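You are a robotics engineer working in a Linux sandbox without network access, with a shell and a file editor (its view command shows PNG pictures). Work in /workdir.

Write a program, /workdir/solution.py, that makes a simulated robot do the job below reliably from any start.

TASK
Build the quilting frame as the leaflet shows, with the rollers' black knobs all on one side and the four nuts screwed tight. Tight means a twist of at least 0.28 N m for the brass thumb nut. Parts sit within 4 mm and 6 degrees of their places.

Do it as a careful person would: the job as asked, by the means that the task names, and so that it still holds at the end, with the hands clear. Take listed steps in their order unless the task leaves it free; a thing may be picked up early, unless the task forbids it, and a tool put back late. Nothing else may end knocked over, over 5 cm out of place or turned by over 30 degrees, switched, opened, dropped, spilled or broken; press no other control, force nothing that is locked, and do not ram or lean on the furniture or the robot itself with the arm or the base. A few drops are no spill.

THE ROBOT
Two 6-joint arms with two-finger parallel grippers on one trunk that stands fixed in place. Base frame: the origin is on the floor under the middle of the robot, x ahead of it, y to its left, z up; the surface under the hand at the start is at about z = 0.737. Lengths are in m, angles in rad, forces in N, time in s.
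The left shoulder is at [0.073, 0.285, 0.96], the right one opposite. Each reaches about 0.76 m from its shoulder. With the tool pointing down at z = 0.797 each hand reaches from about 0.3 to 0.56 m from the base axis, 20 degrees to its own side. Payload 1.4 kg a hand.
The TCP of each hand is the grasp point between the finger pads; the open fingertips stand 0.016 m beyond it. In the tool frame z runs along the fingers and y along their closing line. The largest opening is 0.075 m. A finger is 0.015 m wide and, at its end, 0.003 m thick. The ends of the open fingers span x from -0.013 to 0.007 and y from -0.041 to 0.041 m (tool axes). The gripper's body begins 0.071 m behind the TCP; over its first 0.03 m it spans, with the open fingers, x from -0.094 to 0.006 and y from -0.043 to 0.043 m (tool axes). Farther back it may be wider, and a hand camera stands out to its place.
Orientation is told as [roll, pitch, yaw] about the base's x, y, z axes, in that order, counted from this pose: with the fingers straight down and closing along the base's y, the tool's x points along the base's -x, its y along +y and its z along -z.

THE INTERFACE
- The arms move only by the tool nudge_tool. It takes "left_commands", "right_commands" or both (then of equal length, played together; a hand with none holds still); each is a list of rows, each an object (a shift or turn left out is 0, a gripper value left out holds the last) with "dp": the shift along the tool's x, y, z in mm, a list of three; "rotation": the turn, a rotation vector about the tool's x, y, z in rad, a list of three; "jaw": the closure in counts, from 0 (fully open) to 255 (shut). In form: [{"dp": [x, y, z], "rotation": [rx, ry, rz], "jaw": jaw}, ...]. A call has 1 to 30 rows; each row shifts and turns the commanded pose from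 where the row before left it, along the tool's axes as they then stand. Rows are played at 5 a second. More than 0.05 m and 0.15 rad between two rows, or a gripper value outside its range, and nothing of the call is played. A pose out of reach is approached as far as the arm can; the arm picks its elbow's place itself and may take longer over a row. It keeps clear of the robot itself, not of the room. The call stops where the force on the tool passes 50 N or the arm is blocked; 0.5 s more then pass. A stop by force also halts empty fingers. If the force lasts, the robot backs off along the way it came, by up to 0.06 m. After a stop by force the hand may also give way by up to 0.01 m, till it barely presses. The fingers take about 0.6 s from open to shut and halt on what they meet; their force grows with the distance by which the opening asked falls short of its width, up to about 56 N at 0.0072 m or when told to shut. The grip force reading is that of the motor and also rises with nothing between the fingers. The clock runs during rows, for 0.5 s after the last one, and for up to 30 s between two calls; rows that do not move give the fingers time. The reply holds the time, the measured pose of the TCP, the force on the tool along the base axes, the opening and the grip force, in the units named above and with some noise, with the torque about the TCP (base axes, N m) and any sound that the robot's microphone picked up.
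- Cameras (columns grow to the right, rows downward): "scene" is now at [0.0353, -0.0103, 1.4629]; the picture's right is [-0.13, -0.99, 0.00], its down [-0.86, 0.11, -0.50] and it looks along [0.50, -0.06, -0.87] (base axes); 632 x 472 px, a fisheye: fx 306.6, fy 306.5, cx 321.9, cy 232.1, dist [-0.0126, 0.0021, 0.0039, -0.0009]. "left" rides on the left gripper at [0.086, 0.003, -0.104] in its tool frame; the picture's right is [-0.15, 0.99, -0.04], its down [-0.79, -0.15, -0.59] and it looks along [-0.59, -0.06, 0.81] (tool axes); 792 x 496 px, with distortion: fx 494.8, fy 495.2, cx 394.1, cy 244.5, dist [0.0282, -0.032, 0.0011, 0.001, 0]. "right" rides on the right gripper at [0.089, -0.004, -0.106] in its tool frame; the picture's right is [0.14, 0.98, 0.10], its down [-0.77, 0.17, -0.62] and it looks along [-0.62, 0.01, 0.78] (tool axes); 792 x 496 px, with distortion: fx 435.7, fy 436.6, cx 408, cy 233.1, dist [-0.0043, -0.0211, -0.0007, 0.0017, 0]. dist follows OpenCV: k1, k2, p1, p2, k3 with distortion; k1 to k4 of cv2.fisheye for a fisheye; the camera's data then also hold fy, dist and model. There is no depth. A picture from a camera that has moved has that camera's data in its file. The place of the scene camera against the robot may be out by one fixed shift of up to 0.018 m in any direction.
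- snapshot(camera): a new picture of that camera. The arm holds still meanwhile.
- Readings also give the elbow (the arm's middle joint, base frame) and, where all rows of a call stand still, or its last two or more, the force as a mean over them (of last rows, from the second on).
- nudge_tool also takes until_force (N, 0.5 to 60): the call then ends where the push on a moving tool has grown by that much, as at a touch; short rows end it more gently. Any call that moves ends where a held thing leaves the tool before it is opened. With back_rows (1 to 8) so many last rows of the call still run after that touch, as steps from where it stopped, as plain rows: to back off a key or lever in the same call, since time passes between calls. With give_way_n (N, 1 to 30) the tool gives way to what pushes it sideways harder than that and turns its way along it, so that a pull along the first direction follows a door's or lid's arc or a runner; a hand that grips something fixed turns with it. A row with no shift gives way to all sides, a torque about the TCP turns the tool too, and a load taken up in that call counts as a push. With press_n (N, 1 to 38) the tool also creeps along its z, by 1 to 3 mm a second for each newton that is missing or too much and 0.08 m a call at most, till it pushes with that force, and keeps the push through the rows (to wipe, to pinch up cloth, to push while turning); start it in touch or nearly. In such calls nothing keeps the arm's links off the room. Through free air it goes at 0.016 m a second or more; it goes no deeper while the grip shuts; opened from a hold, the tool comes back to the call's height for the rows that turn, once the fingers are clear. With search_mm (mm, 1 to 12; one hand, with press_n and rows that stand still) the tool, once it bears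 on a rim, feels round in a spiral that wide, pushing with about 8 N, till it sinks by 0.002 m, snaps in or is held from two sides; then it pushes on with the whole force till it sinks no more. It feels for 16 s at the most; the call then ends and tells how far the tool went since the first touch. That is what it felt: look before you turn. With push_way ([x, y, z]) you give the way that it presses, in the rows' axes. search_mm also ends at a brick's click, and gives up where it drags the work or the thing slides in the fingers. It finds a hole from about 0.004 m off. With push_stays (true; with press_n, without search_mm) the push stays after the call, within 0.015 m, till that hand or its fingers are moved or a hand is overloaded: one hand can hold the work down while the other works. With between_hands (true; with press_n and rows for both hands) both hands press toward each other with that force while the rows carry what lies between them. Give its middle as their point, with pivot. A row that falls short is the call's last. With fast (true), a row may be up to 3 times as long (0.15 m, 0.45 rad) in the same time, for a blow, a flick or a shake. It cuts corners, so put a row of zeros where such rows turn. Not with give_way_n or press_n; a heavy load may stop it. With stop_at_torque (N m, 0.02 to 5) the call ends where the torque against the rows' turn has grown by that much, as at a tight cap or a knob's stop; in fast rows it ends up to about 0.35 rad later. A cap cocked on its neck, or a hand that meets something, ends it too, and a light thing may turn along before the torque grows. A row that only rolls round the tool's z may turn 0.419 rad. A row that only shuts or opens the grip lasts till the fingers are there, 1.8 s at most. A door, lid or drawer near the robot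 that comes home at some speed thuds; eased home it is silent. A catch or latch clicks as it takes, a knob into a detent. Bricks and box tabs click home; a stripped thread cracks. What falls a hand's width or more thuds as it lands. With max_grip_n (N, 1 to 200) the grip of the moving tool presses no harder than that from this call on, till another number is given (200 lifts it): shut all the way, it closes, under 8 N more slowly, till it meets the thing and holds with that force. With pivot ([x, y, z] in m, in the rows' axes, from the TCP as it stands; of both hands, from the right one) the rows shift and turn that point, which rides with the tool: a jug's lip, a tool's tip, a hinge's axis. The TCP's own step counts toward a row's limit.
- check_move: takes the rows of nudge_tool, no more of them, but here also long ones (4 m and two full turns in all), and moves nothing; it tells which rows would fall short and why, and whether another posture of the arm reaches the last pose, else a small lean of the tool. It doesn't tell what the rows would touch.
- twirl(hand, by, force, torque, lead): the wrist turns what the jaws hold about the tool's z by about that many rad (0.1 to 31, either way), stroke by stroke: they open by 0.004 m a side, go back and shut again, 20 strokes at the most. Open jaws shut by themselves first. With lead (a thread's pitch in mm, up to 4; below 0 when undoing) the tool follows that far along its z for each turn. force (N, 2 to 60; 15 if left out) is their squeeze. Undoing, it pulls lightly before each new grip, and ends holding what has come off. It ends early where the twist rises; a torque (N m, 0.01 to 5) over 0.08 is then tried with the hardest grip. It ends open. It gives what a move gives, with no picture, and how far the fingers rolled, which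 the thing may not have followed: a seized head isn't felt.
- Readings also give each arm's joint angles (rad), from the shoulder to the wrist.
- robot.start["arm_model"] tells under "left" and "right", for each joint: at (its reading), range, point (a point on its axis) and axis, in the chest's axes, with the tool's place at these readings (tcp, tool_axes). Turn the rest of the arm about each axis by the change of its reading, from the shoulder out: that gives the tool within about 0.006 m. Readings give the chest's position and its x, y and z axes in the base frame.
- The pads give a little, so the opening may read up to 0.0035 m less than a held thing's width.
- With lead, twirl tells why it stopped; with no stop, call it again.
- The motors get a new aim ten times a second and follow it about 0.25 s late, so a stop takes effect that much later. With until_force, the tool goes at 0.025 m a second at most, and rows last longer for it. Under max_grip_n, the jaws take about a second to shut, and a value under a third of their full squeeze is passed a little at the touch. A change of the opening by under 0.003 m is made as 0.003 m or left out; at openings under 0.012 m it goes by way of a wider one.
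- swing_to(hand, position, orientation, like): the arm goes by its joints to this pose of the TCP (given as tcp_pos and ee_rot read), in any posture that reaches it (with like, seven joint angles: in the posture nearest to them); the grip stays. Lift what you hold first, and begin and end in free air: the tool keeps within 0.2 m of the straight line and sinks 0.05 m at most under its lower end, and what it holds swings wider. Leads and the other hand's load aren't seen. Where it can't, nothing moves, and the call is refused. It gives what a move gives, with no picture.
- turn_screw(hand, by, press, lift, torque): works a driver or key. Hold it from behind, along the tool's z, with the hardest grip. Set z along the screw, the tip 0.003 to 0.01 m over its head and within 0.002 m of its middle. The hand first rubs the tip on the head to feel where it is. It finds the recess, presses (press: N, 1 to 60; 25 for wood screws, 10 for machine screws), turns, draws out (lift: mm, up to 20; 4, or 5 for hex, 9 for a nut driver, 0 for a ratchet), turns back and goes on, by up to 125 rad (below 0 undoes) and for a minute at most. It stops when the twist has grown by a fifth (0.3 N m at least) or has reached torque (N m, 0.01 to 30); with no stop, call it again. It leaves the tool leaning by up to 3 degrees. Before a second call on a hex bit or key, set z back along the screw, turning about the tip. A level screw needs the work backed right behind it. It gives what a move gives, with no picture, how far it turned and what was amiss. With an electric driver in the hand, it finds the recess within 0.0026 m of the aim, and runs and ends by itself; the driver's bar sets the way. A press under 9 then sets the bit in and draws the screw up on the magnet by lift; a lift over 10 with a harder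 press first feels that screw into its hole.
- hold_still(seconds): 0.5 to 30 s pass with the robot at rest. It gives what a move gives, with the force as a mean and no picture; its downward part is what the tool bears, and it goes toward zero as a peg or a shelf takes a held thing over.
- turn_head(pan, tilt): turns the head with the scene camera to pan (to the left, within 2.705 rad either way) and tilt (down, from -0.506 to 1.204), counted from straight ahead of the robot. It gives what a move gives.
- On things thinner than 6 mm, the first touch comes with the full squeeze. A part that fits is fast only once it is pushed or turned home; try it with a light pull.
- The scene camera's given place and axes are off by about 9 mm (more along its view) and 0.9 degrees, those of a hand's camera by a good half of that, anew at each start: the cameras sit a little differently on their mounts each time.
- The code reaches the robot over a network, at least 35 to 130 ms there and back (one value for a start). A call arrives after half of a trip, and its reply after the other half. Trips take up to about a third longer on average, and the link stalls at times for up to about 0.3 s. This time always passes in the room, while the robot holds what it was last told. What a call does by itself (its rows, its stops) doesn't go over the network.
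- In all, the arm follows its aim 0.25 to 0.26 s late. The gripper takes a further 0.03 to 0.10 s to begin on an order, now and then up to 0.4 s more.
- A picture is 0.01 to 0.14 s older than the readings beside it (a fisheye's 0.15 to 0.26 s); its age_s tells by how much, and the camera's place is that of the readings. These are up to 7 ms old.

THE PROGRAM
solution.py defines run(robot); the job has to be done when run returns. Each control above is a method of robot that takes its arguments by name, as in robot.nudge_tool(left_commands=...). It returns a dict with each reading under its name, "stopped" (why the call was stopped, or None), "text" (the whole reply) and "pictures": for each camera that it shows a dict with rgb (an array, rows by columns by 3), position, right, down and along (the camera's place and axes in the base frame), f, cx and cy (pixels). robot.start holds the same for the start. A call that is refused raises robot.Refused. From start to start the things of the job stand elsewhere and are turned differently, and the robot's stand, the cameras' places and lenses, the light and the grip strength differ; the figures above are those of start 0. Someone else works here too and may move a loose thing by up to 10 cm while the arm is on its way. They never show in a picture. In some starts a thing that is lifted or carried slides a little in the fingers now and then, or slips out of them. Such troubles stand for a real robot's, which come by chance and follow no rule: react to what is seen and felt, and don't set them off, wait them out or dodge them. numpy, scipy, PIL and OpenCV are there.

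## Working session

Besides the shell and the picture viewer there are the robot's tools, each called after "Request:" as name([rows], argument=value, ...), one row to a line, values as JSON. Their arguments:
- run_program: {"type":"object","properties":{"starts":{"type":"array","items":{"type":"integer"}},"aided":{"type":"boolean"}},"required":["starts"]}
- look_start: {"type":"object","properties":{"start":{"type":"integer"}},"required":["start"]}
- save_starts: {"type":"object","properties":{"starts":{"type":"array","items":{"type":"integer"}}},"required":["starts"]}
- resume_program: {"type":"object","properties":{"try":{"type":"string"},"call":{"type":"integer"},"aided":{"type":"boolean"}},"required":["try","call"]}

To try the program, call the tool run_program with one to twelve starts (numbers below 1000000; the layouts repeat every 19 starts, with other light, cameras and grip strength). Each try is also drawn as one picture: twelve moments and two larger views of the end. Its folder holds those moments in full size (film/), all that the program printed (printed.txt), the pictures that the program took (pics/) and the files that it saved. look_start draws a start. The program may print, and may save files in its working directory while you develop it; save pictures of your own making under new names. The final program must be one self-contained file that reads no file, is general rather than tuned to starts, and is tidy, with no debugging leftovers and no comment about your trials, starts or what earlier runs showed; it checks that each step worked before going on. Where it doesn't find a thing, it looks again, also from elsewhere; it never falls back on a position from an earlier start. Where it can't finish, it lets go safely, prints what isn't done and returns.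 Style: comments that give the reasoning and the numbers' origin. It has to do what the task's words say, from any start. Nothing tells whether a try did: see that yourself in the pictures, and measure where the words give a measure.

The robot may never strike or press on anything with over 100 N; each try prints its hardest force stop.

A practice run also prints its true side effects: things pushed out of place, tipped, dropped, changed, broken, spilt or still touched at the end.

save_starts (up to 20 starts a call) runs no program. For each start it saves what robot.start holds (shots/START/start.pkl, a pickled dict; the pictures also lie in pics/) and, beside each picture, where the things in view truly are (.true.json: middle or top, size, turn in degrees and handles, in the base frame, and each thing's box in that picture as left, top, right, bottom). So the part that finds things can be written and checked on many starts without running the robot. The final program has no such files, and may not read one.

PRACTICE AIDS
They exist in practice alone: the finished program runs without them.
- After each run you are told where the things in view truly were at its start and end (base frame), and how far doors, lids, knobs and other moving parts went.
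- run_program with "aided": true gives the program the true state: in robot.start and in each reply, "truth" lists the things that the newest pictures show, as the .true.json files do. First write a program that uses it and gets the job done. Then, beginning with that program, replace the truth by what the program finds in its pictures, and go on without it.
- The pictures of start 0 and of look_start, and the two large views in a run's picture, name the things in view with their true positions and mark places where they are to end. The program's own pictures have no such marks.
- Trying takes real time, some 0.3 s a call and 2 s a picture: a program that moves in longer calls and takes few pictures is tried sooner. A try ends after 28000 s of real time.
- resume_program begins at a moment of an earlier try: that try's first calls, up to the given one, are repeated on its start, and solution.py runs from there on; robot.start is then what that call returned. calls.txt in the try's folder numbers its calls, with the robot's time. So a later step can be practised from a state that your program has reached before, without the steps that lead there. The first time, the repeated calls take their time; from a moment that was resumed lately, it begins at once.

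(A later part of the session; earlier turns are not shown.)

```bash
cd /workdir && ls -la . src dev runs && wc -l src/*.py && cat src/a_geom.py src/b_pic.py
```

```text
.:
total 36
drwxr-xr-x  8 agent agent 4096 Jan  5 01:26 .
drwxr-xr-x 22 root  root  4096 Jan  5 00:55 ..
drwxr-xr-x  3 agent agent 4096 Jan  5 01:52 dev
drwxr-xr-x  2 agent agent 4096 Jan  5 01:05 pics
drwxr-xr-x 13 agent agent 4096 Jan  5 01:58 runs
drwxr-xr-x 22 agent agent 4096 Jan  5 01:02 shots
-rw-r--r--  1 agent agent  105 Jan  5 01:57 solution.py
drwxr-xr-x  2 agent agent 4096 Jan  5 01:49 src
drwxr-xr-x  3 agent agent 4096 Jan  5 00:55 start0

dev:
total 232
drwxr-xr-x 3 agent agent  4096 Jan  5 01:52 .
drwxr-xr-x 8 agent agent  4096 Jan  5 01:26 ..
drwxr-xr-x 2 agent agent  4096 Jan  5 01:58 __pycache__
-rw-r--r-- 1 agent agent  1945 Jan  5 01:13 ba.py
-rw-r--r-- 1 agent agent 12623 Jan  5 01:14 ba5.pkl
-rwxr-xr-x 1 agent agent    95 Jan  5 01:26 build.sh
-rw-r--r-- 1 agent agent  1176 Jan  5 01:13 cal1.py
-rw-r--r-- 1 agent agent  1708 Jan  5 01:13 cal2.py
-rw-r--r-- 1 agent agent  2283 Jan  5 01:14 cal3.py
-rw-r--r-- 1 agent agent  1333 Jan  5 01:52 colour.py
-rw-r--r-- 1 agent agent  5758 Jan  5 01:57 dbg.py
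-rw-r--r-- 1 agent agent  4862 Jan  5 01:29 dims.py
-rw-r--r-- 1 agent agent  1027 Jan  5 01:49 findtest.py
-rw-r--r-- 1 agent agent  9754 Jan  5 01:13 fit0.py
-rw-r--r-- 1 agent agent   756 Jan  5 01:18 grip.py
-rw-r--r-- 1 agent agent   449 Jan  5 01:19 grip2.py
-rw-r--r-- 1 agent agent  3024 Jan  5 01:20 grip3.py
-rw-r--r-- 1 agent agent   878 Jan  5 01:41 handview.py
-rw-r--r-- 1 agent agent  5393 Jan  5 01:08 kin.py
-rw-r--r-- 1 agent agent   764 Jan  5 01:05 mont.py
-rw-r--r-- 1 agent agent  1647 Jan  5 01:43 plantest.py
-rw-r--r-- 1 agent agent  8442 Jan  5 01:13 poses5.pkl
-rw-r--r-- 1 agent agent 96655 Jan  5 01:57 sol.py
-rw-r--r-- 1 agent agent  1649 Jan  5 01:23 tone.py
-rw-r--r-- 1 agent agent  1759 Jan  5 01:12 vis0.py

runs:
total 52
drwxr-xr-x 13 agent agent 4096 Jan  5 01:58 .
drwxr-xr-x  8 agent agent 4096 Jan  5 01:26 ..
drwxr-xr-x  3 agent agent 4096 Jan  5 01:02 002_start1
drwxr-xr-x  4 agent agent 4096 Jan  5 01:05 003_start0
drwxr-xr-x  4 agent agent 4096 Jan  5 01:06 004_start0
drwxr-xr-x  4 agent agent 4096 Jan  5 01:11 005_start0
drwxr-xr-x  4 agent agent 4096 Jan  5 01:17 006_start6
drwxr-xr-x  4 agent agent 4096 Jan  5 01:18 007_start6
drwxr-xr-x  5 agent agent 4096 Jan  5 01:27 008_start0
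drwxr-xr-x  5 agent agent 4096 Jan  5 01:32 009_start0
drwxr-xr-x  5 agent agent 4096 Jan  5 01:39 010_start0
drwxr-xr-x  5 agent agent 4096 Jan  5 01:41 011_start0
drwxr-xr-x  5 agent agent 4096 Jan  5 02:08 012_start3

src:
total 120
drwxr-xr-x 2 agent agent  4096 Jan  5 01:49 .
drwxr-xr-x 8 agent agent  4096 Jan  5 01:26 ..
-rw-r--r-- 1 agent agent 13041 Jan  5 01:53 a_geom.py
-rw-r--r-- 1 agent agent  8939 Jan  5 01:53 b_pic.py
-rw-r--r-- 1 agent agent 14876 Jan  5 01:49 c_arm.py
-rw-r--r-- 1 agent agent 14830 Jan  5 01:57 d_world.py
-rw-r--r-- 1 agent agent 10479 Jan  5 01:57 e_find.py
-rw-r--r-- 1 agent agent 18073 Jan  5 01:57 f_plan.py
-rw-r--r-- 1 agent agent 16417 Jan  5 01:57 g_job.py
  289 src/a_geom.py
  163 src/b_pic.py
  295 src/c_arm.py
  312 src/d_world.py
  192 src/e_find.py
  342 src/f_plan.py
  344 src/g_job.py
 1937 total
"""Builds the table frame for mini quilts: legs, rails, rollers, keeper bars, thumb nuts.

The arms' readings are centimetres and degrees off, while the parts fit with about a millimetre
of play.  So every picture is matched against a model of the kit, and one Kalman filter keeps
the parts' poses together with the errors of the arms and cameras.  The last millimetre of each
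fit is found by touch, and each step is checked in a picture before the next begins.
"""
import itertools

import cv2
import numpy as np
from scipy.ndimage import gaussian_filter1d
from scipy.spatial import ConvexHull
from scipy.spatial.transform import Rotation

# ------------------------------------------------------------------------------------------
# Poses
# ------------------------------------------------------------------------------------------
MM = 0.001
DEG = np.pi / 180
EX, EY, EZ = np.eye(3)
DOWN = np.diag([-1.0, 1.0, -1.0])  # the tool's axes at roll = pitch = yaw = 0
norm = np.linalg.norm


def unit(v):
    return np.asarray(v, float) / (norm(v) + 1e-12)


def turn(vector):
    """Rotation matrix of a rotation vector."""
    return cv2.Rodrigues(np.array(vector, float))[0]


def turn_of(R):
    """Rotation vector of a rotation matrix."""
    return Rotation.from_matrix(R[:3, :3]).as_rotvec()


def pose(R=None, p=None):
    M = np.eye(4)
    if R is not None:
        M[:3, :3] = R
    if p is not None:
        M[:3, 3] = p
    return M


def inverse(M):
    return pose(M[:3, :3].T, -M[:3, :3].T @ M[:3, 3])


def apply(M, points):
    return np.asarray(points) @ M[:3, :3].T + M[:3, 3]


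def shifted(M, d):
    return pose(M[:3, :3], M[:3, 3] + d)


def turned(M, vector, about):
    """M turned about a point, both given in M's parent frame."""
    R = turn(vector)
    return pose(R, about - R @ about) @ M


def nudged(M, twist):
    """M shifted by twist[:3] and turned by twist[3:] about its own origin."""
    return pose(turn(twist[3:]) @ M[:3, :3], M[:3, 3] + twist[:3])


def difference(A, B):
    """The twist that nudges B into A."""
    return np.r_[A[:3, 3] - B[:3, 3], turn_of(A[:3, :3] @ B[:3, :3].T)]


def flat(p, yaw=0.0):
    return pose(turn(EZ * yaw), p)


def yaw_of(M):
    return np.arctan2(M[1, 0], M[0, 0])


def tool_pose(p, yaw=0.0, tilt=0.0, lean=0.0):
    """Tool pose: tilt swings the fingers away from the camera's side, lean along the jaws."""
    return pose(turn(EZ * yaw) @ turn(-EY * tilt) @ turn(EX * lean) @ DOWN, p)


def lever(r, R=np.eye(3)):
    """6 x 6 map from a twist in the axes R to the twist of a point r away, in base axes."""
    M = np.zeros((6, 6))
    M[:3, :3] = M[3:, 3:] = R
    M[:3, 3:] = np.array([[0, r[2], -r[1]], [-r[2], 0, r[0]], [r[1], -r[0], 0]]) @ R
    return M


# ------------------------------------------------------------------------------------------
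# Shapes
# ------------------------------------------------------------------------------------------
MAT, TABLE, DARK, LIGHT, BRASS, STEEL, CLOTH, BLACK, HOLE, FINGER, UNKNOWN = range(11)
# Warmth log(R/B) and lightness log(G) of each material's upper face, counted from the blue
# mat.  Only their steps across an edge are used, which colour cast and exposure don't change.
TONES = np.array([[0, 0], [.55, .8], [.6, .1], [.67, .65], [1.15, .55], [.22, .8], [.34, .65],
                  [.27, -.35], [.72, -1.0], [.28, -.45], [0, 0]])
SIDE_SHADE = 0.6  # how much lower the lightness of an upright face is
# log(R/G), log(G/B) and log(G), again counted from the mat: medians over many pictures.
COLOURS = {MAT: (0, 0, 0), DARK: (.38, .35, 0), LIGHT: (.31, .47, .5), BRASS: (.33, .8, .2),
           CLOTH: (.14, .23, .75), FINGER: (.15, .2, -.5)}

# The kit in mm, measured from pictures, at its largest size; the filter finds each kit's scale.
BASE_SIZE, BASE_X = (200, 316, 20), 35
SOCKET_X, SOCKET_Y, SOCKET = 75, 132, 16.5
LEG_SIDE, LEG_BODY, TENON, STUD = 23.7, 70, 16, 47.5
BAR_LENGTH, BAR_WIDTH, RAIL_HEIGHT, KEEPER_HEIGHT = 184, 20, 24, 12
NOTCH_PITCH, NOTCH_WIDTH, NOTCH_DEPTH = 42, 13.3, 12.4
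ROLLER_BODY, ROLLER_DIAMETER, AXLE, KNOB = 242, 24.1, 11.8, 28
NUT_DIAMETER, NUT_HEIGHT, NUT_HEAD = 27, 14, 9.5
BOARD_SIZE = (320, 860, 10)
RACK_Y, RACK_PITCH, RACK_HEIGHT = -395.5, 70, 20
CRADLE_X, CRADLE_Y, CRADLE_PITCH, CRADLE_AXIS = -4.7, 335.5, 60, 18


class Solid:
    """A convex piece of a body, with sample points along its edges."""

    def __init__(self, corners, material, points, tangents, axis=None):
        planes = ConvexHull(corners).equations
        self.planes = planes[np.unique(planes.round(6), axis=0, return_index=True)[1]]
        self.corners, self.material = corners, material
        self.points, self.tangents = points, tangents
        self.axis = axis  # of a cylinder
        self.middle = (corners.max(0) + corners.min(0)) / 2
        self.half = (corners.max(0) - corners.min(0)) / 2


def fractions(length):
    """Where to sample an edge; short edges get denser samples, as they fix a part lengthwise."""
    n = int(np.clip(1.6 * np.sqrt(length / MM), 2, 40))
    return np.arange(1, n + 1)[:, None] / (n + 1)


def block(corners, material):
    """A solid with a box's eight corners (mm), listed like binary numbers."""
    corners = np.array(corners, float) * MM
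    points, tangents = [], []
    for i, bit in itertools.product(range(8), (1, 2, 4)):
        if not i & bit:
            along = corners[i + bit] - corners[i]
            points.append(corners[i] + fractions(norm(along)) * along)
            tangents.append(np.tile(unit(along), (len(points[-1]), 1)))
    return Solid(corners, material, np.vstack(points), np.vstack(tangents))


def box(middle, size, material):
    signs = np.array(list(itertools.product((-.5, .5), repeat=3)))
    return block(np.add(middle, signs * size), material)


def rod(middle, axis, length, diameter, material):
    E, angles = np.eye(3), np.arange(20) * np.pi / 10
    radial = np.outer(np.cos(angles), E[axis - 2]) + np.outer(np.sin(angles), E[axis - 1])
    rims = np.vstack([middle + radial * diameter / 2 + E[axis] * length * k for k in (-.5, .5)])
    tangents = np.tile(np.cross(E[axis], radial), (2, 1))
    return Solid(rims * MM, material, rims * MM, tangents, axis)


def teeth(length, pitch, gap):
    """Middle and length of the four teeth that three notches leave of a bar."""
    ends = [-length / 2, *(k * pitch + s * gap for k in (-1, 0, 1) for s in (-.5, .5)), length / 2]
    return [((a + b) / 2, b - a) for a, b in zip(ends[::2], ends[1::2])]


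def bores(height):
    """Holes are drawn as dark plugs that stand a hair proud."""
    return [rod([x, 0, 0], 2, height + .02, 9, HOLE) for x in (-SOCKET_X, SOCKET_X)]


def kit_shapes():
    """Origins: board and base on their top, a leg at its shoulder, the others in the middle."""
    length, width, thick = BOARD_SIZE
    board = [box([0, 0, -thick / 2 - .1], [length, width, thick - .2], UNKNOWN),
             box([0, 0, -.5], [length - 6, width - 6, 1], MAT),
             box([0, 0, -.6], [length, width, 1], TABLE),
             box([0, RACK_Y, RACK_HEIGHT / 2], [260, 36, RACK_HEIGHT], LIGHT)]
    for x in (CRADLE_X - SOCKET_Y, CRADLE_X + SOCKET_Y):
        board.append(box([x, CRADLE_Y, 6], [12, 164, 12], LIGHT))
        board += [box([x, CRADLE_Y + y, 18], [12, size, 12], LIGHT)
                  for y, size in teeth(164, CRADLE_PITCH, 13)]
    base = [box([0, 0, -BASE_SIZE[2] / 2], BASE_SIZE, DARK)]
    base += [box([i * SOCKET_X, j * SOCKET_Y, -1], [SOCKET, SOCKET, 2.02], HOLE)
             for i in (-1, 1) for j in (-1, 1)]
    leg = [box([0, 0, LEG_BODY / 2], [LEG_SIDE, LEG_SIDE, LEG_BODY], LIGHT),
           box([0, 0, -TENON / 2], [15.5, 15.5, TENON], LIGHT),
           rod([0, 0, LEG_BODY + STUD / 2], 2, STUD, 7.5, STEEL)]
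    rail = [box([0, 0, -NOTCH_DEPTH / 2], [BAR_LENGTH, BAR_WIDTH, RAIL_HEIGHT - NOTCH_DEPTH], LIGHT)]
    rail += [box([x, 0, (RAIL_HEIGHT - NOTCH_DEPTH) / 2], [size, BAR_WIDTH, NOTCH_DEPTH], LIGHT)
             for x, size in teeth(BAR_LENGTH, NOTCH_PITCH, NOTCH_WIDTH)]
    keeper = [box([0, 0, 0], [BAR_LENGTH, BAR_WIDTH, KEEPER_HEIGHT], DARK)]
    roller = [rod([0, 0, 0], 0, 220, ROLLER_DIAMETER, CLOTH), rod([0, 0, 0], 0, ROLLER_BODY, 22.5, LIGHT),
              rod([-1, 0, 0], 0, 290, AXLE, LIGHT), rod([149.5, 0, 0], 0, 12, KNOB, BLACK)]
    nut = [rod([0, 0, (NUT_HEIGHT - NUT_HEAD) / 2], 2, NUT_HEAD, NUT_DIAMETER, BRASS),
           rod([0, 0, -NUT_HEAD / 2], 2, NUT_HEIGHT - NUT_HEAD, 16, BRASS),
           rod([0, 0, 0], 2, NUT_HEIGHT + .02, 8.4, HOLE)]
    return dict(board=board, base=base, leg=leg, rail=rail + bores(RAIL_HEIGHT),
                keeper=keeper + bores(KEEPER_HEIGHT), roller=roller, nut=nut)


SHAPES = kit_shapes()

# A finger's sections in the tool frame (mm), measured from its outline in the hand pictures:
# z, the heel's x, how far the heel lies behind the pad's plane, and the thickness.  The edge
# toward the camera is straight, at FINGER_FRONT.
FINGER_SECTIONS = [(16, -3, 0, 2.6), (-10.6, -28.8, .7, 7.4), (-45, -61, 3, 22.5), (-54, -94, 3, 24.5)]
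FINGER_FRONT, FINGER_TIP = 7, 16


def finger_shapes(opening):
    solids, half = [], opening / MM / 2
    for side in (-1, 1):
        for i, pair in enumerate(zip(FINGER_SECTIONS, FINGER_SECTIONS[1:])):
            corners = [[x, side * (half + y), z] for z, heel, recess, thick in pair
                       for x, inner in ((heel, recess), (FINGER_FRONT, 0)) for y in (inner, thick)]
            solids.append(block(corners, FINGER if i < 2 else UNKNOWN))
    return solids + [box([-43, 0, -88], [102, 2 * half + 56, 50], UNKNOWN)]


class Body:
    """A rigid thing.  Its pose is kept relative to what carries it: board, base or hand."""

    def __init__(self, kind, slot=None, solids=None):
        self.kind, self.slot = kind, slot
        self.solids = SHAPES[kind] if solids is None else solids
        corners = np.vstack([s.corners for s in self.solids])
        self.bounds = (corners.max(0) + corners.min(0)) / 2, np.ptp(corners, axis=0) / 2
        self.parent, self.relative = None, None  # None while its place is unknown
        self.pose, self.scale = np.eye(4), 1.0   # in the base frame; kept by World.refresh
        self.match, self.seen = 0.0, 0.0         # edges found in the last picture: share, number

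    def samples(self, eye, finest):
        """Edge points, their tangents and their solids' numbers, with cylinders' outlines.
        Holes that span less than the angle finest are left out."""
        eye = apply(inverse(self.pose), eye) / self.scale
        points, tangents, owner = [], [], []
        for i, solid in enumerate(self.solids):
            if solid.material == HOLE and 2 * solid.half[0] < finest * norm(eye - solid.middle):
                continue
            points.append(solid.points)
            tangents.append(solid.tangents)
            count = len(solid.points)
            if solid.axis is not None:
                axis, radius = np.eye(3)[solid.axis], solid.half[solid.axis - 1]
                length = 2 * solid.half[solid.axis]
                toward = (eye - solid.middle) * (1 - axis)
                sine = min(radius / (norm(toward) + 1e-9), .99)
                across = np.cross(axis, unit(toward)) * np.sqrt(1 - sine ** 2)
                line = solid.middle + (fractions(length) - .5) * length * axis
                for side in (-1, 1):
                    points.append(line + radius * (unit(toward) * sine + side * across))
                    tangents.append(np.tile(axis, (len(line), 1)))
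                    count += len(line)
            owner.append(np.full(count, i))
        return (apply(self.pose, np.vstack(points) * self.scale),
                np.vstack(tangents) @ self.pose[:3, :3].T, np.concatenate(owner))


def cast(bodies, eye, rays):
    """First hit of each ray: depth, owner (100 * body + solid), material and normal."""
    n, rays = len(rays), np.asarray(rays)
    depth, owner = np.full(n, 9.0), np.full(n, -1)
    material, normal = np.full(n, TABLE), np.tile(EZ, (n, 1))
    for b, body in enumerate(bodies):
        start = apply(inverse(body.pose), eye) / body.scale
        ways = rays @ body.pose[:3, :3] / body.scale + 1e-12
        corners = np.vstack([s.corners for s in body.solids])
        t0, t1 = (corners.min(0) - start) / ways, (corners.max(0) - start) / ways
        near = np.flatnonzero(np.minimum(t0, t1).max(1) <= np.maximum(t0, t1).min(1))
        for i, solid in enumerate(body.solids if len(near) else ()):
            slope = ways[near] @ solid.planes[:, :3].T + 1e-15
            t = -(solid.planes[:, :3] @ start + solid.planes[:, 3]) / slope
            entries = np.where(slope < 0, t, -9)
            entry = entries.max(1)
            hit = (entry <= np.where(slope > 0, t, 9).min(1)) & (entry > 0) & (entry < depth[near])
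            k = near[hit]
            depth[k], owner[k], material[k] = entry[hit], 100 * b + i, solid.material
            normal[k] = solid.planes[entries[hit].argmax(1), :3] @ body.pose[:3, :3].T
    return depth, owner, material, normal


# ------------------------------------------------------------------------------------------
# Pictures
# ------------------------------------------------------------------------------------------
TONE_WEIGHT = np.array([1.0, 0.3])  # lightness counts less than warmth, as shadows change it


def tones_of(rgb):
    logs = np.log(rgb + 8)
    return np.stack([logs[..., 0] - logs[..., 2], logs[..., 1]], -1)


def lookup(image, pixels):
    return cv2.remap(image, pixels.astype(np.float32), None, cv2.INTER_LINEAR,
                     borderMode=cv2.BORDER_REPLICATE)


class Picture:
    def __init__(self, data, arm=None):
        axes = np.array([data['right'], data['down'], data['along']]).T
        self.read = pose(Rotation.from_matrix(axes).as_matrix(), data['position'])
        self.pose, self.arm = self.read, arm
        self.focal = np.array([data['f'], data.get('fy', data['f'])])
        self.centre = np.array([data['cx'], data['cy']])
        self.fisheye = data.get('model') == 'fisheye'
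        self.dist = np.array(data.get('dist', np.zeros(5)), float)
        self.rgb = np.asarray(data['rgb'], np.float32)
        self.tones = tones_of(self.rgb)
        self.size = np.array(self.rgb.shape[1::-1])
        self.blurs = {}

    def blurred(self, sigma):
        if sigma not in self.blurs:
            self.blurs[sigma] = cv2.GaussianBlur(self.tones, (0, 0), sigma)
        return self.blurs[sigma]

    def project(self, points):
        P = (np.asarray(points) - self.pose[:3, 3]) @ self.pose[:3, :3]
        z, k = np.maximum(P[..., 2], 1e-3), self.dist
        x, y = P[..., 0] / z, P[..., 1] / z
        if self.fisheye:
            r = np.hypot(x, y) + 1e-9
            t = np.arctan(r) ** 2
            gain = np.sqrt(t) * (1 + t * (k[0] + t * (k[1] + t * (k[2] + t * k[3])))) / r
            u, v = x * gain, y * gain
        else:
            t = np.minimum(x * x + y * y, 1.6)  # the polynomial folds back outside the picture
            gain = 1 + t * (k[0] + t * (k[1] + t * k[4]))
            u = x * gain + 2 * k[2] * x * y + k[3] * (t + 2 * x * x)
            v = y * gain + 2 * k[3] * x * y + k[2] * (t + 2 * y * y)
        return np.stack([u, v], -1) * self.focal + self.centre

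    def rays(self, pixels):
        """Directions through pixels, scaled to a depth of 1."""
        K = np.array([[self.focal[0], 0, self.centre[0]], [0, self.focal[1], self.centre[1]], EZ])
        undistort = cv2.fisheye.undistortPoints if self.fisheye else cv2.undistortPoints
        xy = undistort(np.array(pixels, float).reshape(-1, 1, 2), K, self.dist).reshape(-1, 2)
        return np.c_[xy, np.ones(len(xy))] @ self.pose[:3, :3].T

    def colour(self, points):
        """Median colour at some points, in the terms of COLOURS."""
        r, g, b = np.log(lookup(self.rgb, self.project(points)[None])[0] + 4).T
        return np.median([r - g, g - b, g], 1)

    def inside(self, pixels, margin=5):
        return ((pixels > margin) & (pixels < self.size - 1 - margin)).all(-1)


class Edges:
    """The edge points of some bodies that a picture should show, and the tone step at each."""

    def __init__(self, picture, bodies, wanted):
        eye = picture.pose[:3, 3]
        parts = [(i, *b.samples(eye, 5 / picture.focal[0])) for i, b in enumerate(bodies) if b in wanted]
        points = np.vstack([p[1] for p in parts])
        owner = np.concatenate([100 * p[0] + p[3] for p in parts])
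        pixels = picture.project(points)
        along = picture.project(points + 1e-4 * np.vstack([p[2] for p in parts])) - pixels
        depth = (points - eye) @ picture.pose[:3, 2]
        length = norm(along, axis=1) + 1e-12
        normals = np.c_[-along[:, 1], along[:, 0]] / length[:, None]
        k = np.flatnonzero((depth > .03) & picture.inside(pixels)
                           & (length * depth / picture.focal[0] > .25e-4))
        self.step, self.unlike = np.zeros((0, 2)), np.zeros(0, bool)
        if len(k):
            # Two rays on each side tell what meets there, and that no second edge is so near
            # that the two would blur into one.
            near, far = (.6, 1.8) if picture.fisheye else (1, 3.2)
            probes = np.vstack([pixels[k] + d * normals[k] for d in (-far, -near, near, far)])
            hit, who, material, normal = (a.reshape(4, len(k), *a.shape[1:])
                                          for a in cast(bodies, eye, picture.rays(probes)))
            alike = (material[:3] == material[1:]) & (
                ((normal[:3] * normal[1:]).sum(2) > .6) | (material[:3] == FINGER))
            good = (((who[1:3] == owner[k]) & (abs(hit[1:3] - depth[k]) < .008)).any(0)
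                    & (hit[1:3] > depth[k] - .008).all(0) & (material != UNKNOWN).all(0)
                    & alike[0] & ~alike[1] & alike[2])
            tone = TONES[material]
            tone[..., 1] += SIDE_SHADE * (normal[..., 2].clip(0) - 1) * (material < HOLE)
            self.step, self.unlike = (tone[3] - tone[0])[good], (material[0] != material[3])[good]
            k = k[good]
        self.points, self.pixels, self.normals = points[k], pixels[k], normals[k]
        self.body = owner[k] // 100
        self.strength = np.clip((self.step ** 2) @ TONE_WEIGHT / .15, .15, 1)
        self.slope = np.stack([(picture.project(self.points + 1e-5 * e) - self.pixels) / 1e-5
                               for e in np.eye(3)], -1)  # pixels per metre

    def candidates(self, picture, reach):
        """The four likeliest picture edges along each normal: offsets (px) and weights."""
        s = np.arange(-reach - 3, reach + 3.01, .5)
        along = np.c_[self.normals[:, 1], -self.normals[:, 0]][:, None]
        line = self.pixels[:, None] + s[:, None] * self.normals[:, None]
        profile = sum(lookup(picture.rgb, line + d * along) for d in (-1.5, -.5, .5, 1.5)) / 4
        slope = 2 * norm(gaussian_filter1d(profile, 1.8, axis=1, order=1), axis=2)
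        smooth = gaussian_filter1d(profile, 1.5, axis=1)
        before, here, after = slope[:, 4:-6], slope[:, 5:-5], slope[:, 6:-4]
        peak = (here > before) & (here >= after)
        offset = s[5:-5] + peak * .25 * (before - after) / np.minimum(before - 2 * here + after, -1e-6)
        contrast = np.clip((here / (smooth[:, 5:-5].mean(2) + 30) - .025) / .1, 0, 1)
        # Where two clearly different materials meet, the step must also go the right way.
        tones = tones_of(smooth)
        size = (self.step ** 2) @ TONE_WEIGHT
        agree = ((tones[:, 10:] - tones[:, :-10]) * (self.step * TONE_WEIGHT)[:, None]).sum(2)
        agree = np.clip(1.8 * agree / np.maximum(size, 1e-3)[:, None], 0, 1)
        trust = (np.clip(size / .25, 0, 1) * self.unlike)[:, None]
        weight = peak * contrast * (1 - trust + trust * agree)
        best = np.argsort(-weight, axis=1)[:, :4]
        return np.take_along_axis(offset, best, 1), np.take_along_axis(weight, best, 1)

    def search(self, picture, motion, rng, signed, tries=500):
        """Cross-entropy search for the unit-normal state change that fits best, from coarse
        to fine; motion gives each point's pixel shift for each state.  Unless signed, any step
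        counts, as the hand's shadow can turn the expected one round."""
        k = rng.permutation(len(motion))[:260]
        pixels, normals, step = self.pixels[k], self.normals[k], self.step[k]
        U, S, V = np.linalg.svd(motion[k].reshape(2 * len(k), -1), full_matrices=False)
        n = int(np.clip((S / np.sqrt(len(k)) > .5).sum(), 2, 8))
        shifts = (U[:, :n] * S[:n]).T
        want = step * TONE_WEIGHT / np.maximum((step ** 2) @ TONE_WEIGHT, .15)[:, None]
        mean, spread = np.zeros(n), 1.5 * np.eye(n)
        widest = min(S[0] / np.sqrt(len(k)), 4 if picture.fisheye else 10 if signed else 5)
        sizes = [s for s in (10, 7, 5, 3.5, 2.5, 1.8, 1.3) if s <= max(widest, 2.5)]
        for size in sizes[:1] + sizes:
            trial = rng.multivariate_normal(mean, spread, tries)
            trial[0] = mean
            at = pixels + (trial @ shifts).reshape(tries, -1, 2)
            image = picture.blurred(.6 * size)
            found = lookup(image, at + size * normals) - lookup(image, at - size * normals)
            if signed:
                score = np.clip((found * want).sum(2), -.3, .8)
            else:
                score = np.minimum(abs(found) @ np.float32([3, 2]), .8)
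            score = score.mean(1) - .002 * (trial ** 2).sum(1)
            best = trial[np.argsort(-score)[:24]]
            mean, spread = best.mean(0), .75 * np.cov(best.T) + .25 * spread
        return mean @ V[:n]


def nearest_edges(offsets, weights, expected, sigma):
    """Soft choice among candidates: the offset, and the belief that it is the edge at all."""
    p = weights * np.exp(-.5 * ((offsets - expected[:, None]) / np.reshape(sigma, (-1, 1))) ** 2)
    total = p.sum(1)
    return (p * offsets).sum(1) / (total + 1e-12), total / (total + .12)
```

```bash
cd /workdir && cat src/c_arm.py
```

```text
# ------------------------------------------------------------------------------------------
# Arms
# ------------------------------------------------------------------------------------------
class Trouble(Exception):
    """A step did not work out; the caller looks again and tries anew."""


JOINTS = [0, 1, 3, 4, 5, 6]  # the readings list seven angles, of which the third is fixed
# Measured on these arms, shoulder to wrist: how far a joint's aim must lead it to overcome
# friction (rad), the smallest step that it then makes, that step's scatter, and the servo's
# stiffness (N m / rad).
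DEAD_BAND = np.array([5, 26, 18, 21, 17, 15]) * 1e-3
SMALLEST_STEP = np.array([2, 4, 4, 3, 3, 3]) * 1e-3
STEP_SCATTER = np.array([1.8, 3, 3, 2.5, 2.2, 2.2]) * 1e-3
STIFFNESS = np.array([80, 80, 80, 12, 12, 12])
BACKLASH = 2.5e-3
# Prior spread of what separates an arm's readings from the truth: its mount (shift, turn),
# the joints' zero points, their sag per N m of gravity and their backlash, the fingers' place
# on the wrist, a remainder that holds only for the present posture, and the camera's place on
# the hand (shift, turn).
ARM_ERRORS = 1e-3 * np.array([4, 4, 3, 10, 12, 8] + [12, 15, 20, 25, 25, 15] + [0, 2, 4, 10, 10, 5]
                             + [1.2] * 6 + [1, .5, 1] + [.8, .8, .9, 2.5, 2.5, 2.5] + [4, 4, 6, 6, 6, 6])
REMAINDER, CAMERA = slice(27, 33), slice(33, 39)
USUAL_BACKLASH = np.array([2.7, 1.5, .8, 2, 2.6, 2.2]) * 1e-3


class Link:
    """The robot, with its newest readings."""

    def __init__(self, robot):
        self.robot, self.reading = robot, robot.start

    def call(self, name, **arguments):
        try:
            reply = getattr(self.robot, name)(**arguments)
        except self.robot.Refused as refusal:
            raise Trouble(f'{name} was refused: {refusal}') from None
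        if 'left_tcp_pos' in reply:
            self.reading = reply
        return reply


class Arm:
    """Kinematics, the errors of the readings, and motion that makes up for joint friction."""

    def __init__(self, link, name, slot):
        self.link, self.name, self.slot = link, name, slot
        self.side = 1 if name == 'left' else -1
        start = link.reading
        model = start['arm_model'][name]
        chest = pose(np.array(start['chest axes']).T, start['chest position'])
        self.zero = np.array(model['at'])[JOINTS]
        self.limits = np.array(model['range'])[JOINTS]
        self.points = apply(chest, model['point'])[JOINTS]
        self.axes = np.array([unit(chest[:3, :3] @ model['axis'][j]) for j in JOINTS])
        home = chest @ pose(np.array(model['tool_axes']).T, model['tcp'])
        self.home = pose(Rotation.from_matrix(home[:3, :3]).as_matrix(), home[:3, 3])
        self.measure_links()
        self.camera = inverse(self.home) @ Picture(start['pictures'][name]).read
        self.errors = np.zeros(len(ARM_ERRORS))
        self.q = self.zero.copy()       # joint angles as read
        self.aim = self.home.copy()     # the commanded pose, which the rows move
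        self.aim_q = self.zero.copy()
        self.aim_known = True
        self.play = np.zeros(6)         # the side of its backlash at which each joint rests
        self.band, self.bias = DEAD_BAND.copy(), np.zeros(6)
        self.pose = self.home.copy()    # the fingers' true pose; kept by World.refresh
        self.fingers = Body('fingers', solids=finger_shapes(self.opening))
        self.fingers.parent, self.fingers.relative = self, np.eye(4)
        self.held, self.calibrated = None, False

    # --- kinematics
    def chain(self, q):
        """Tool pose, and each joint's point and axis."""
        R, p, points, axes = np.eye(3), np.zeros(3), [], []
        for point, axis, angle in zip(self.points, self.axes, q - self.zero):
            points.append(R @ point + p)
            axes.append(R @ axis)
            R = R @ turn(axis * angle)
            p = points[-1] - R @ point
        return pose(R, p) @ self.home, np.array(points), np.array(axes)

    def jacobian(self, q, point=(0, 0, 0)):
        """Twist of a point of the tool for each joint."""
        tool, points, axes = self.chain(q)
        return np.vstack([np.cross(axes, apply(tool, point) - points).T, axes.T])

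    def measure_links(self):
        """Link lengths, from the posture with the upper arm upright and the tool hanging."""
        tool, P, A = self.chain(np.array([0, 0, 1, 1, 1, 0]) * np.pi / 2)
        self.wrist = apply(inverse(tool), [P[5, 0], P[5, 1], P[4, 2]])
        self.foot, self.shoulder = P[0, :2], (P[1, 0] - P[0, 0], P[1, 2])
        self.lengths = (P[2, 2] - P[1, 2], norm(P[3] - P[2]), P[3, 2] - P[4, 2])
        self.crook = np.arctan2(P[3, 2] - P[2, 2], P[3, 0] - P[2, 0])
        self.signs = np.sign([A[0, 2], A[4, 0], A[5, 2]])

    def solve(self, M):
        """Joint angles that read as the pose M, in closed form: joints 2 to 4 are parallel and
        the wrist's centre lies in their plane.  None if the arm is too short."""
        upper, fore, drop = self.lengths
        centre = apply(M, self.wrist)
        out = centre[:2] - self.foot
        heading = np.arctan2(out[1], out[0])
        Q = turn(-EZ * heading) @ M[:3, :3] @ DOWN
        pitch, lean = np.arctan2(Q[0, 2], Q[2, 2]), np.arcsin(np.clip(-Q[1, 2], -1, 1))
        x = np.hypot(*out) + drop * np.sin(pitch) - self.shoulder[0]
        z = centre[2] + drop * np.cos(pitch) - self.shoulder[1]
        cosine = (x * x + z * z - upper ** 2 - fore ** 2) / (2 * upper * fore)
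        if abs(cosine) >= 1:
            return None
        bend = np.arccos(cosine)
        q2 = np.arctan2(x, z) - np.arctan2(fore * np.sin(bend), upper + fore * cosine)
        q3 = bend + self.crook
        return np.array([heading * self.signs[0], q2, q3, pitch - q2 - q3 + np.pi,
                         np.pi / 2 + lean * self.signs[1], np.arctan2(Q[1, 0], Q[1, 1]) * self.signs[2]])

    def room(self, q):
        """Least angle left to a joint's end or to an elbow too straight to steer."""
        if q is None:
            return -1.0
        return min((q - self.limits[:, 0]).min(), (self.limits[:, 1] - q).min(),
                   (q[2] - self.crook - .2) / 2)

    def joint_errors(self, q):
        """For each joint the factors of its three errors: 1, gravity's torque, backlash side."""
        tool, P, A = self.chain(q)
        middles = np.array([(P[1] + P[2]) / 2, (P[2] + P[3]) / 2, (P[3] + P[4]) / 2, P[5],
                            apply(tool, [-.03, 0, -.11])])
        weights = np.array([12, 9, 4.5, 4, 7])  # N, rough: the filter scales them
        torque = np.zeros(6)
        for j in range(1, 6):
            moment = weights[j - 1:] @ (middles[j - 1:] - P[j])
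            torque[j] = moment[0] * A[j, 1] - moment[1] * A[j, 0]
        return np.array([np.ones(6), torque, -self.play])

    def true_pose(self, q):
        e = self.errors
        q = q + (self.joint_errors(q) * e[6:24].reshape(3, 6)).sum(0) - USUAL_BACKLASH * self.play
        M = turned(self.chain(q)[0], e[3:6], self.points[0])
        return nudged(shifted(M, e[:3] + M[:3, :3] @ e[24:27]), e[REMAINDER])

    def error_jacobian(self):
        """Twist of the fingers for each of the arm's errors (the camera's own move nothing)."""
        J = self.jacobian(self.q)
        return np.hstack([lever(self.pose[:3, 3] - self.points[0]),
                          *(J * factor for factor in self.joint_errors(self.q)),
                          lever(np.zeros(3), self.pose[:3, :3])[:, :3], np.eye(6), np.zeros((6, 6))])

    def reach(self, M, margin=.04):
        """Joint readings at which the fingers truly stand at M, or None."""
        asked = M
        for _ in range(2):
            q = self.solve(asked)
            if q is None:
                return None
            asked = nudged(asked, difference(M, self.true_pose(q)))
        q = self.solve(asked)
        return q if self.room(q) > margin else None

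    # --- readings
    def value(self, name):
        return np.array(self.link.reading[f'{self.name}_{name}'])

    @property
    def opening(self):
        return float(self.value('grip_width'))

    def read(self, camera=None):
        """Joint angles from all readings together: the listed angles and the tool's turn come
        in steps of 0.1 degrees, a picture's axes and the positions much finer."""
        listed = self.value('joint angles')[JOINTS]
        if camera is None:
            R = Rotation.from_euler('xyz', self.value('ee_rot')).as_matrix() @ DOWN
            tool, fine = pose(R, self.value('tcp_pos')), 1
        else:
            tool, fine = camera @ inverse(self.camera), 4
        weights = np.array([8, 8, 8, fine, fine, fine])
        J = self.jacobian(listed) * weights[:, None]
        miss = difference(tool, self.chain(listed)[0]) * weights
        q = listed + np.linalg.solve(J.T @ J + np.eye(6), J.T @ miss)
        self.play = np.clip(self.play + (q - self.q) / BACKLASH, -1, 1)
        self.q = q

    # --- motion
    def nudge(self, rows, **options):
        reply = self.link.call('nudge_tool', **{self.name + '_commands': rows}, **options)
        self.read()
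        if reply['stopped'] or 'out of reach' in reply['text'] or set(options) - {'max_grip_n'}:
            self.aim_known = False
        return reply

    def anchor(self):
        """After a stop or a pressing call the commanded pose is unknown: set it to where the
        tool stands, which also takes all load off the work."""
        if not self.aim_known:
            aim = self.chain(self.q)[0]
            angles = Rotation.from_matrix(aim[:3, :3] @ DOWN).as_euler('xyz')
            self.aim, self.aim_q, self.aim_known = aim, self.q.copy(), True
            self.link.call('swing_to', hand=self.name, position=aim[:3, 3].tolist(),
                           orientation=angles.tolist(), like=self.value('joint angles').tolist())
            self.read()

    def rows_to(self, aim_q):
        """Rows that bring the commanded pose to these joint angles, within a row's limits."""
        aim_q = np.clip(aim_q, self.limits[:, 0] + .01, self.limits[:, 1] - .01)
        step = difference(self.chain(aim_q)[0], self.aim)
        count = int(max(norm(step[:3]) / .04, norm(step[3:]) / .13)) + 1
        rows = []
        for q in np.linspace(self.aim_q, aim_q, count + 1)[1:]:
            M = self.chain(q)[0]
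            D = inverse(self.aim) @ M
            rows.append({'dp': (D[:3, 3] / MM).tolist(), 'rotation': turn_of(D).tolist()})
            self.aim = M
        self.aim_q = aim_q
        return rows

    def command(self, aims, **options):
        """Play joint aims, then a row at rest for the wrist to finish creeping."""
        rows = [row for q in aims for row in self.rows_to(q)] + [{'dp': [0, 0, 0]}]
        for i in range(0, len(rows), 30):
            try:
                reply = self.nudge(rows[i:i + 30], **options)
            except Trouble:
                self.aim_known = False
                raise
            if not self.aim_known:
                raise Trouble(f'the {self.name} arm stopped: {reply["stopped"] or "out of reach"}')

    def follow(self, path, force=None):
        """Go through joint readings, each joint's aim leading it by its dead band.  force: what
        the tool is to exert on top of that (base axes)."""
        self.anchor()
        start, way, aims = self.q.copy(), np.zeros(6), []
        turning_point = start.copy()
        for q in path:
            moves = abs(q - turning_point) > 1.5e-3
            way = np.where(moves, np.sign(q - turning_point), way)
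            turning_point = np.where(moves, q, turning_point)
            push = 0 if force is None else self.jacobian(q)[:3].T @ force / STIFFNESS
            aims.append(q + self.bias + way * self.band + push)
        self.command(aims)
        sliding = way * (path[-1] - (path[-4] if len(path) > 3 else start)) > .012
        self.play = np.where(sliding, way, self.play)
        if force is None:
            # A joint that slid to its stop shows the edge of its dead band.
            short = np.clip(path[-1] - self.q, -.01, .01) * sliding
            self.bias += .25 * short
            self.band = np.clip(self.band + .12 * short * way, .4 * DEAD_BAND, 2 * DEAD_BAND)

    def line(self, goal, step=.012, start=None):
        """Joint readings along the straight way to a true pose; None where out of reach."""
        start = self.true_pose(self.q) if start is None else start
        twist = difference(goal, start)
        count = int(max(norm(twist[:3]), .2 * norm(twist[3:])) / step) + 1
        path = [self.reach(nudged(start, twist * (i + 1) / count), .015) for i in range(count)]
        return None if any(q is None for q in path) else path

    def move(self, goal, step=.012, force=None):
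        path = self.line(goal, step)
        if path is None:
            raise Trouble(f'the {self.name} arm does not reach {goal[:3, 3].round(3)}')
        self.follow(path, force)

    def settle(self, goal, point=(0, 0, 0), within=(.6, .6, 1.5, 12, 12, 12), tries=7):
        """Correct until a point of the tool lies within so many mm and mrad of the goal.  Every
        joint that moves jumps a little at random, so only the joints worth it are moved."""
        self.anchor()
        allowed, offset = np.array(within) * 1e-3, pose(p=point)
        extra = np.zeros(6)
        for attempt in range(tries + 1):
            miss = difference(goal @ offset, self.true_pose(self.q) @ offset) / allowed
            if abs(miss).max() < 1 or attempt == tries:
                return miss * allowed
            J = self.jacobian(self.q, point) / allowed[:, None]
            options = []
            for chosen in list(itertools.product((False, True), repeat=6))[1:]:
                chosen, step = np.array(chosen), np.zeros(6)
                step[chosen] = np.linalg.lstsq(J[:, chosen], miss, rcond=None)[0]
                slack = USUAL_BACKLASH * (np.sign(step) - self.play) * chosen
                motor = np.sign(step) * np.maximum(abs(step + slack), SMALLEST_STEP)
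                cost = ((miss - J @ (motor - slack)) ** 2).sum() + ((J * STEP_SCATTER * chosen) ** 2).sum()
                options.append((cost, motor))
            step = min(options, key=lambda option: option[0])[1]
            before, way = self.q.copy(), np.sign(step)
            resting = .4 * np.clip(self.aim_q - before - self.bias, -self.band, self.band)
            lead = np.where(way != 0, way * self.band + extra * (extra * way > 0), resting)
            self.command([before + step + self.bias + lead])
            stuck = (way != 0) & (way * (self.q - before) < .35 * abs(step))
            extra = np.where(stuck, extra + 2e-3 * way, 0)

    def jaws(self, opening, force=200):
        counts = int(np.clip(round(255 * (1 - opening / .075)), 0, 255))
        self.nudge([{'jaw': counts}], max_grip_n=force)
```

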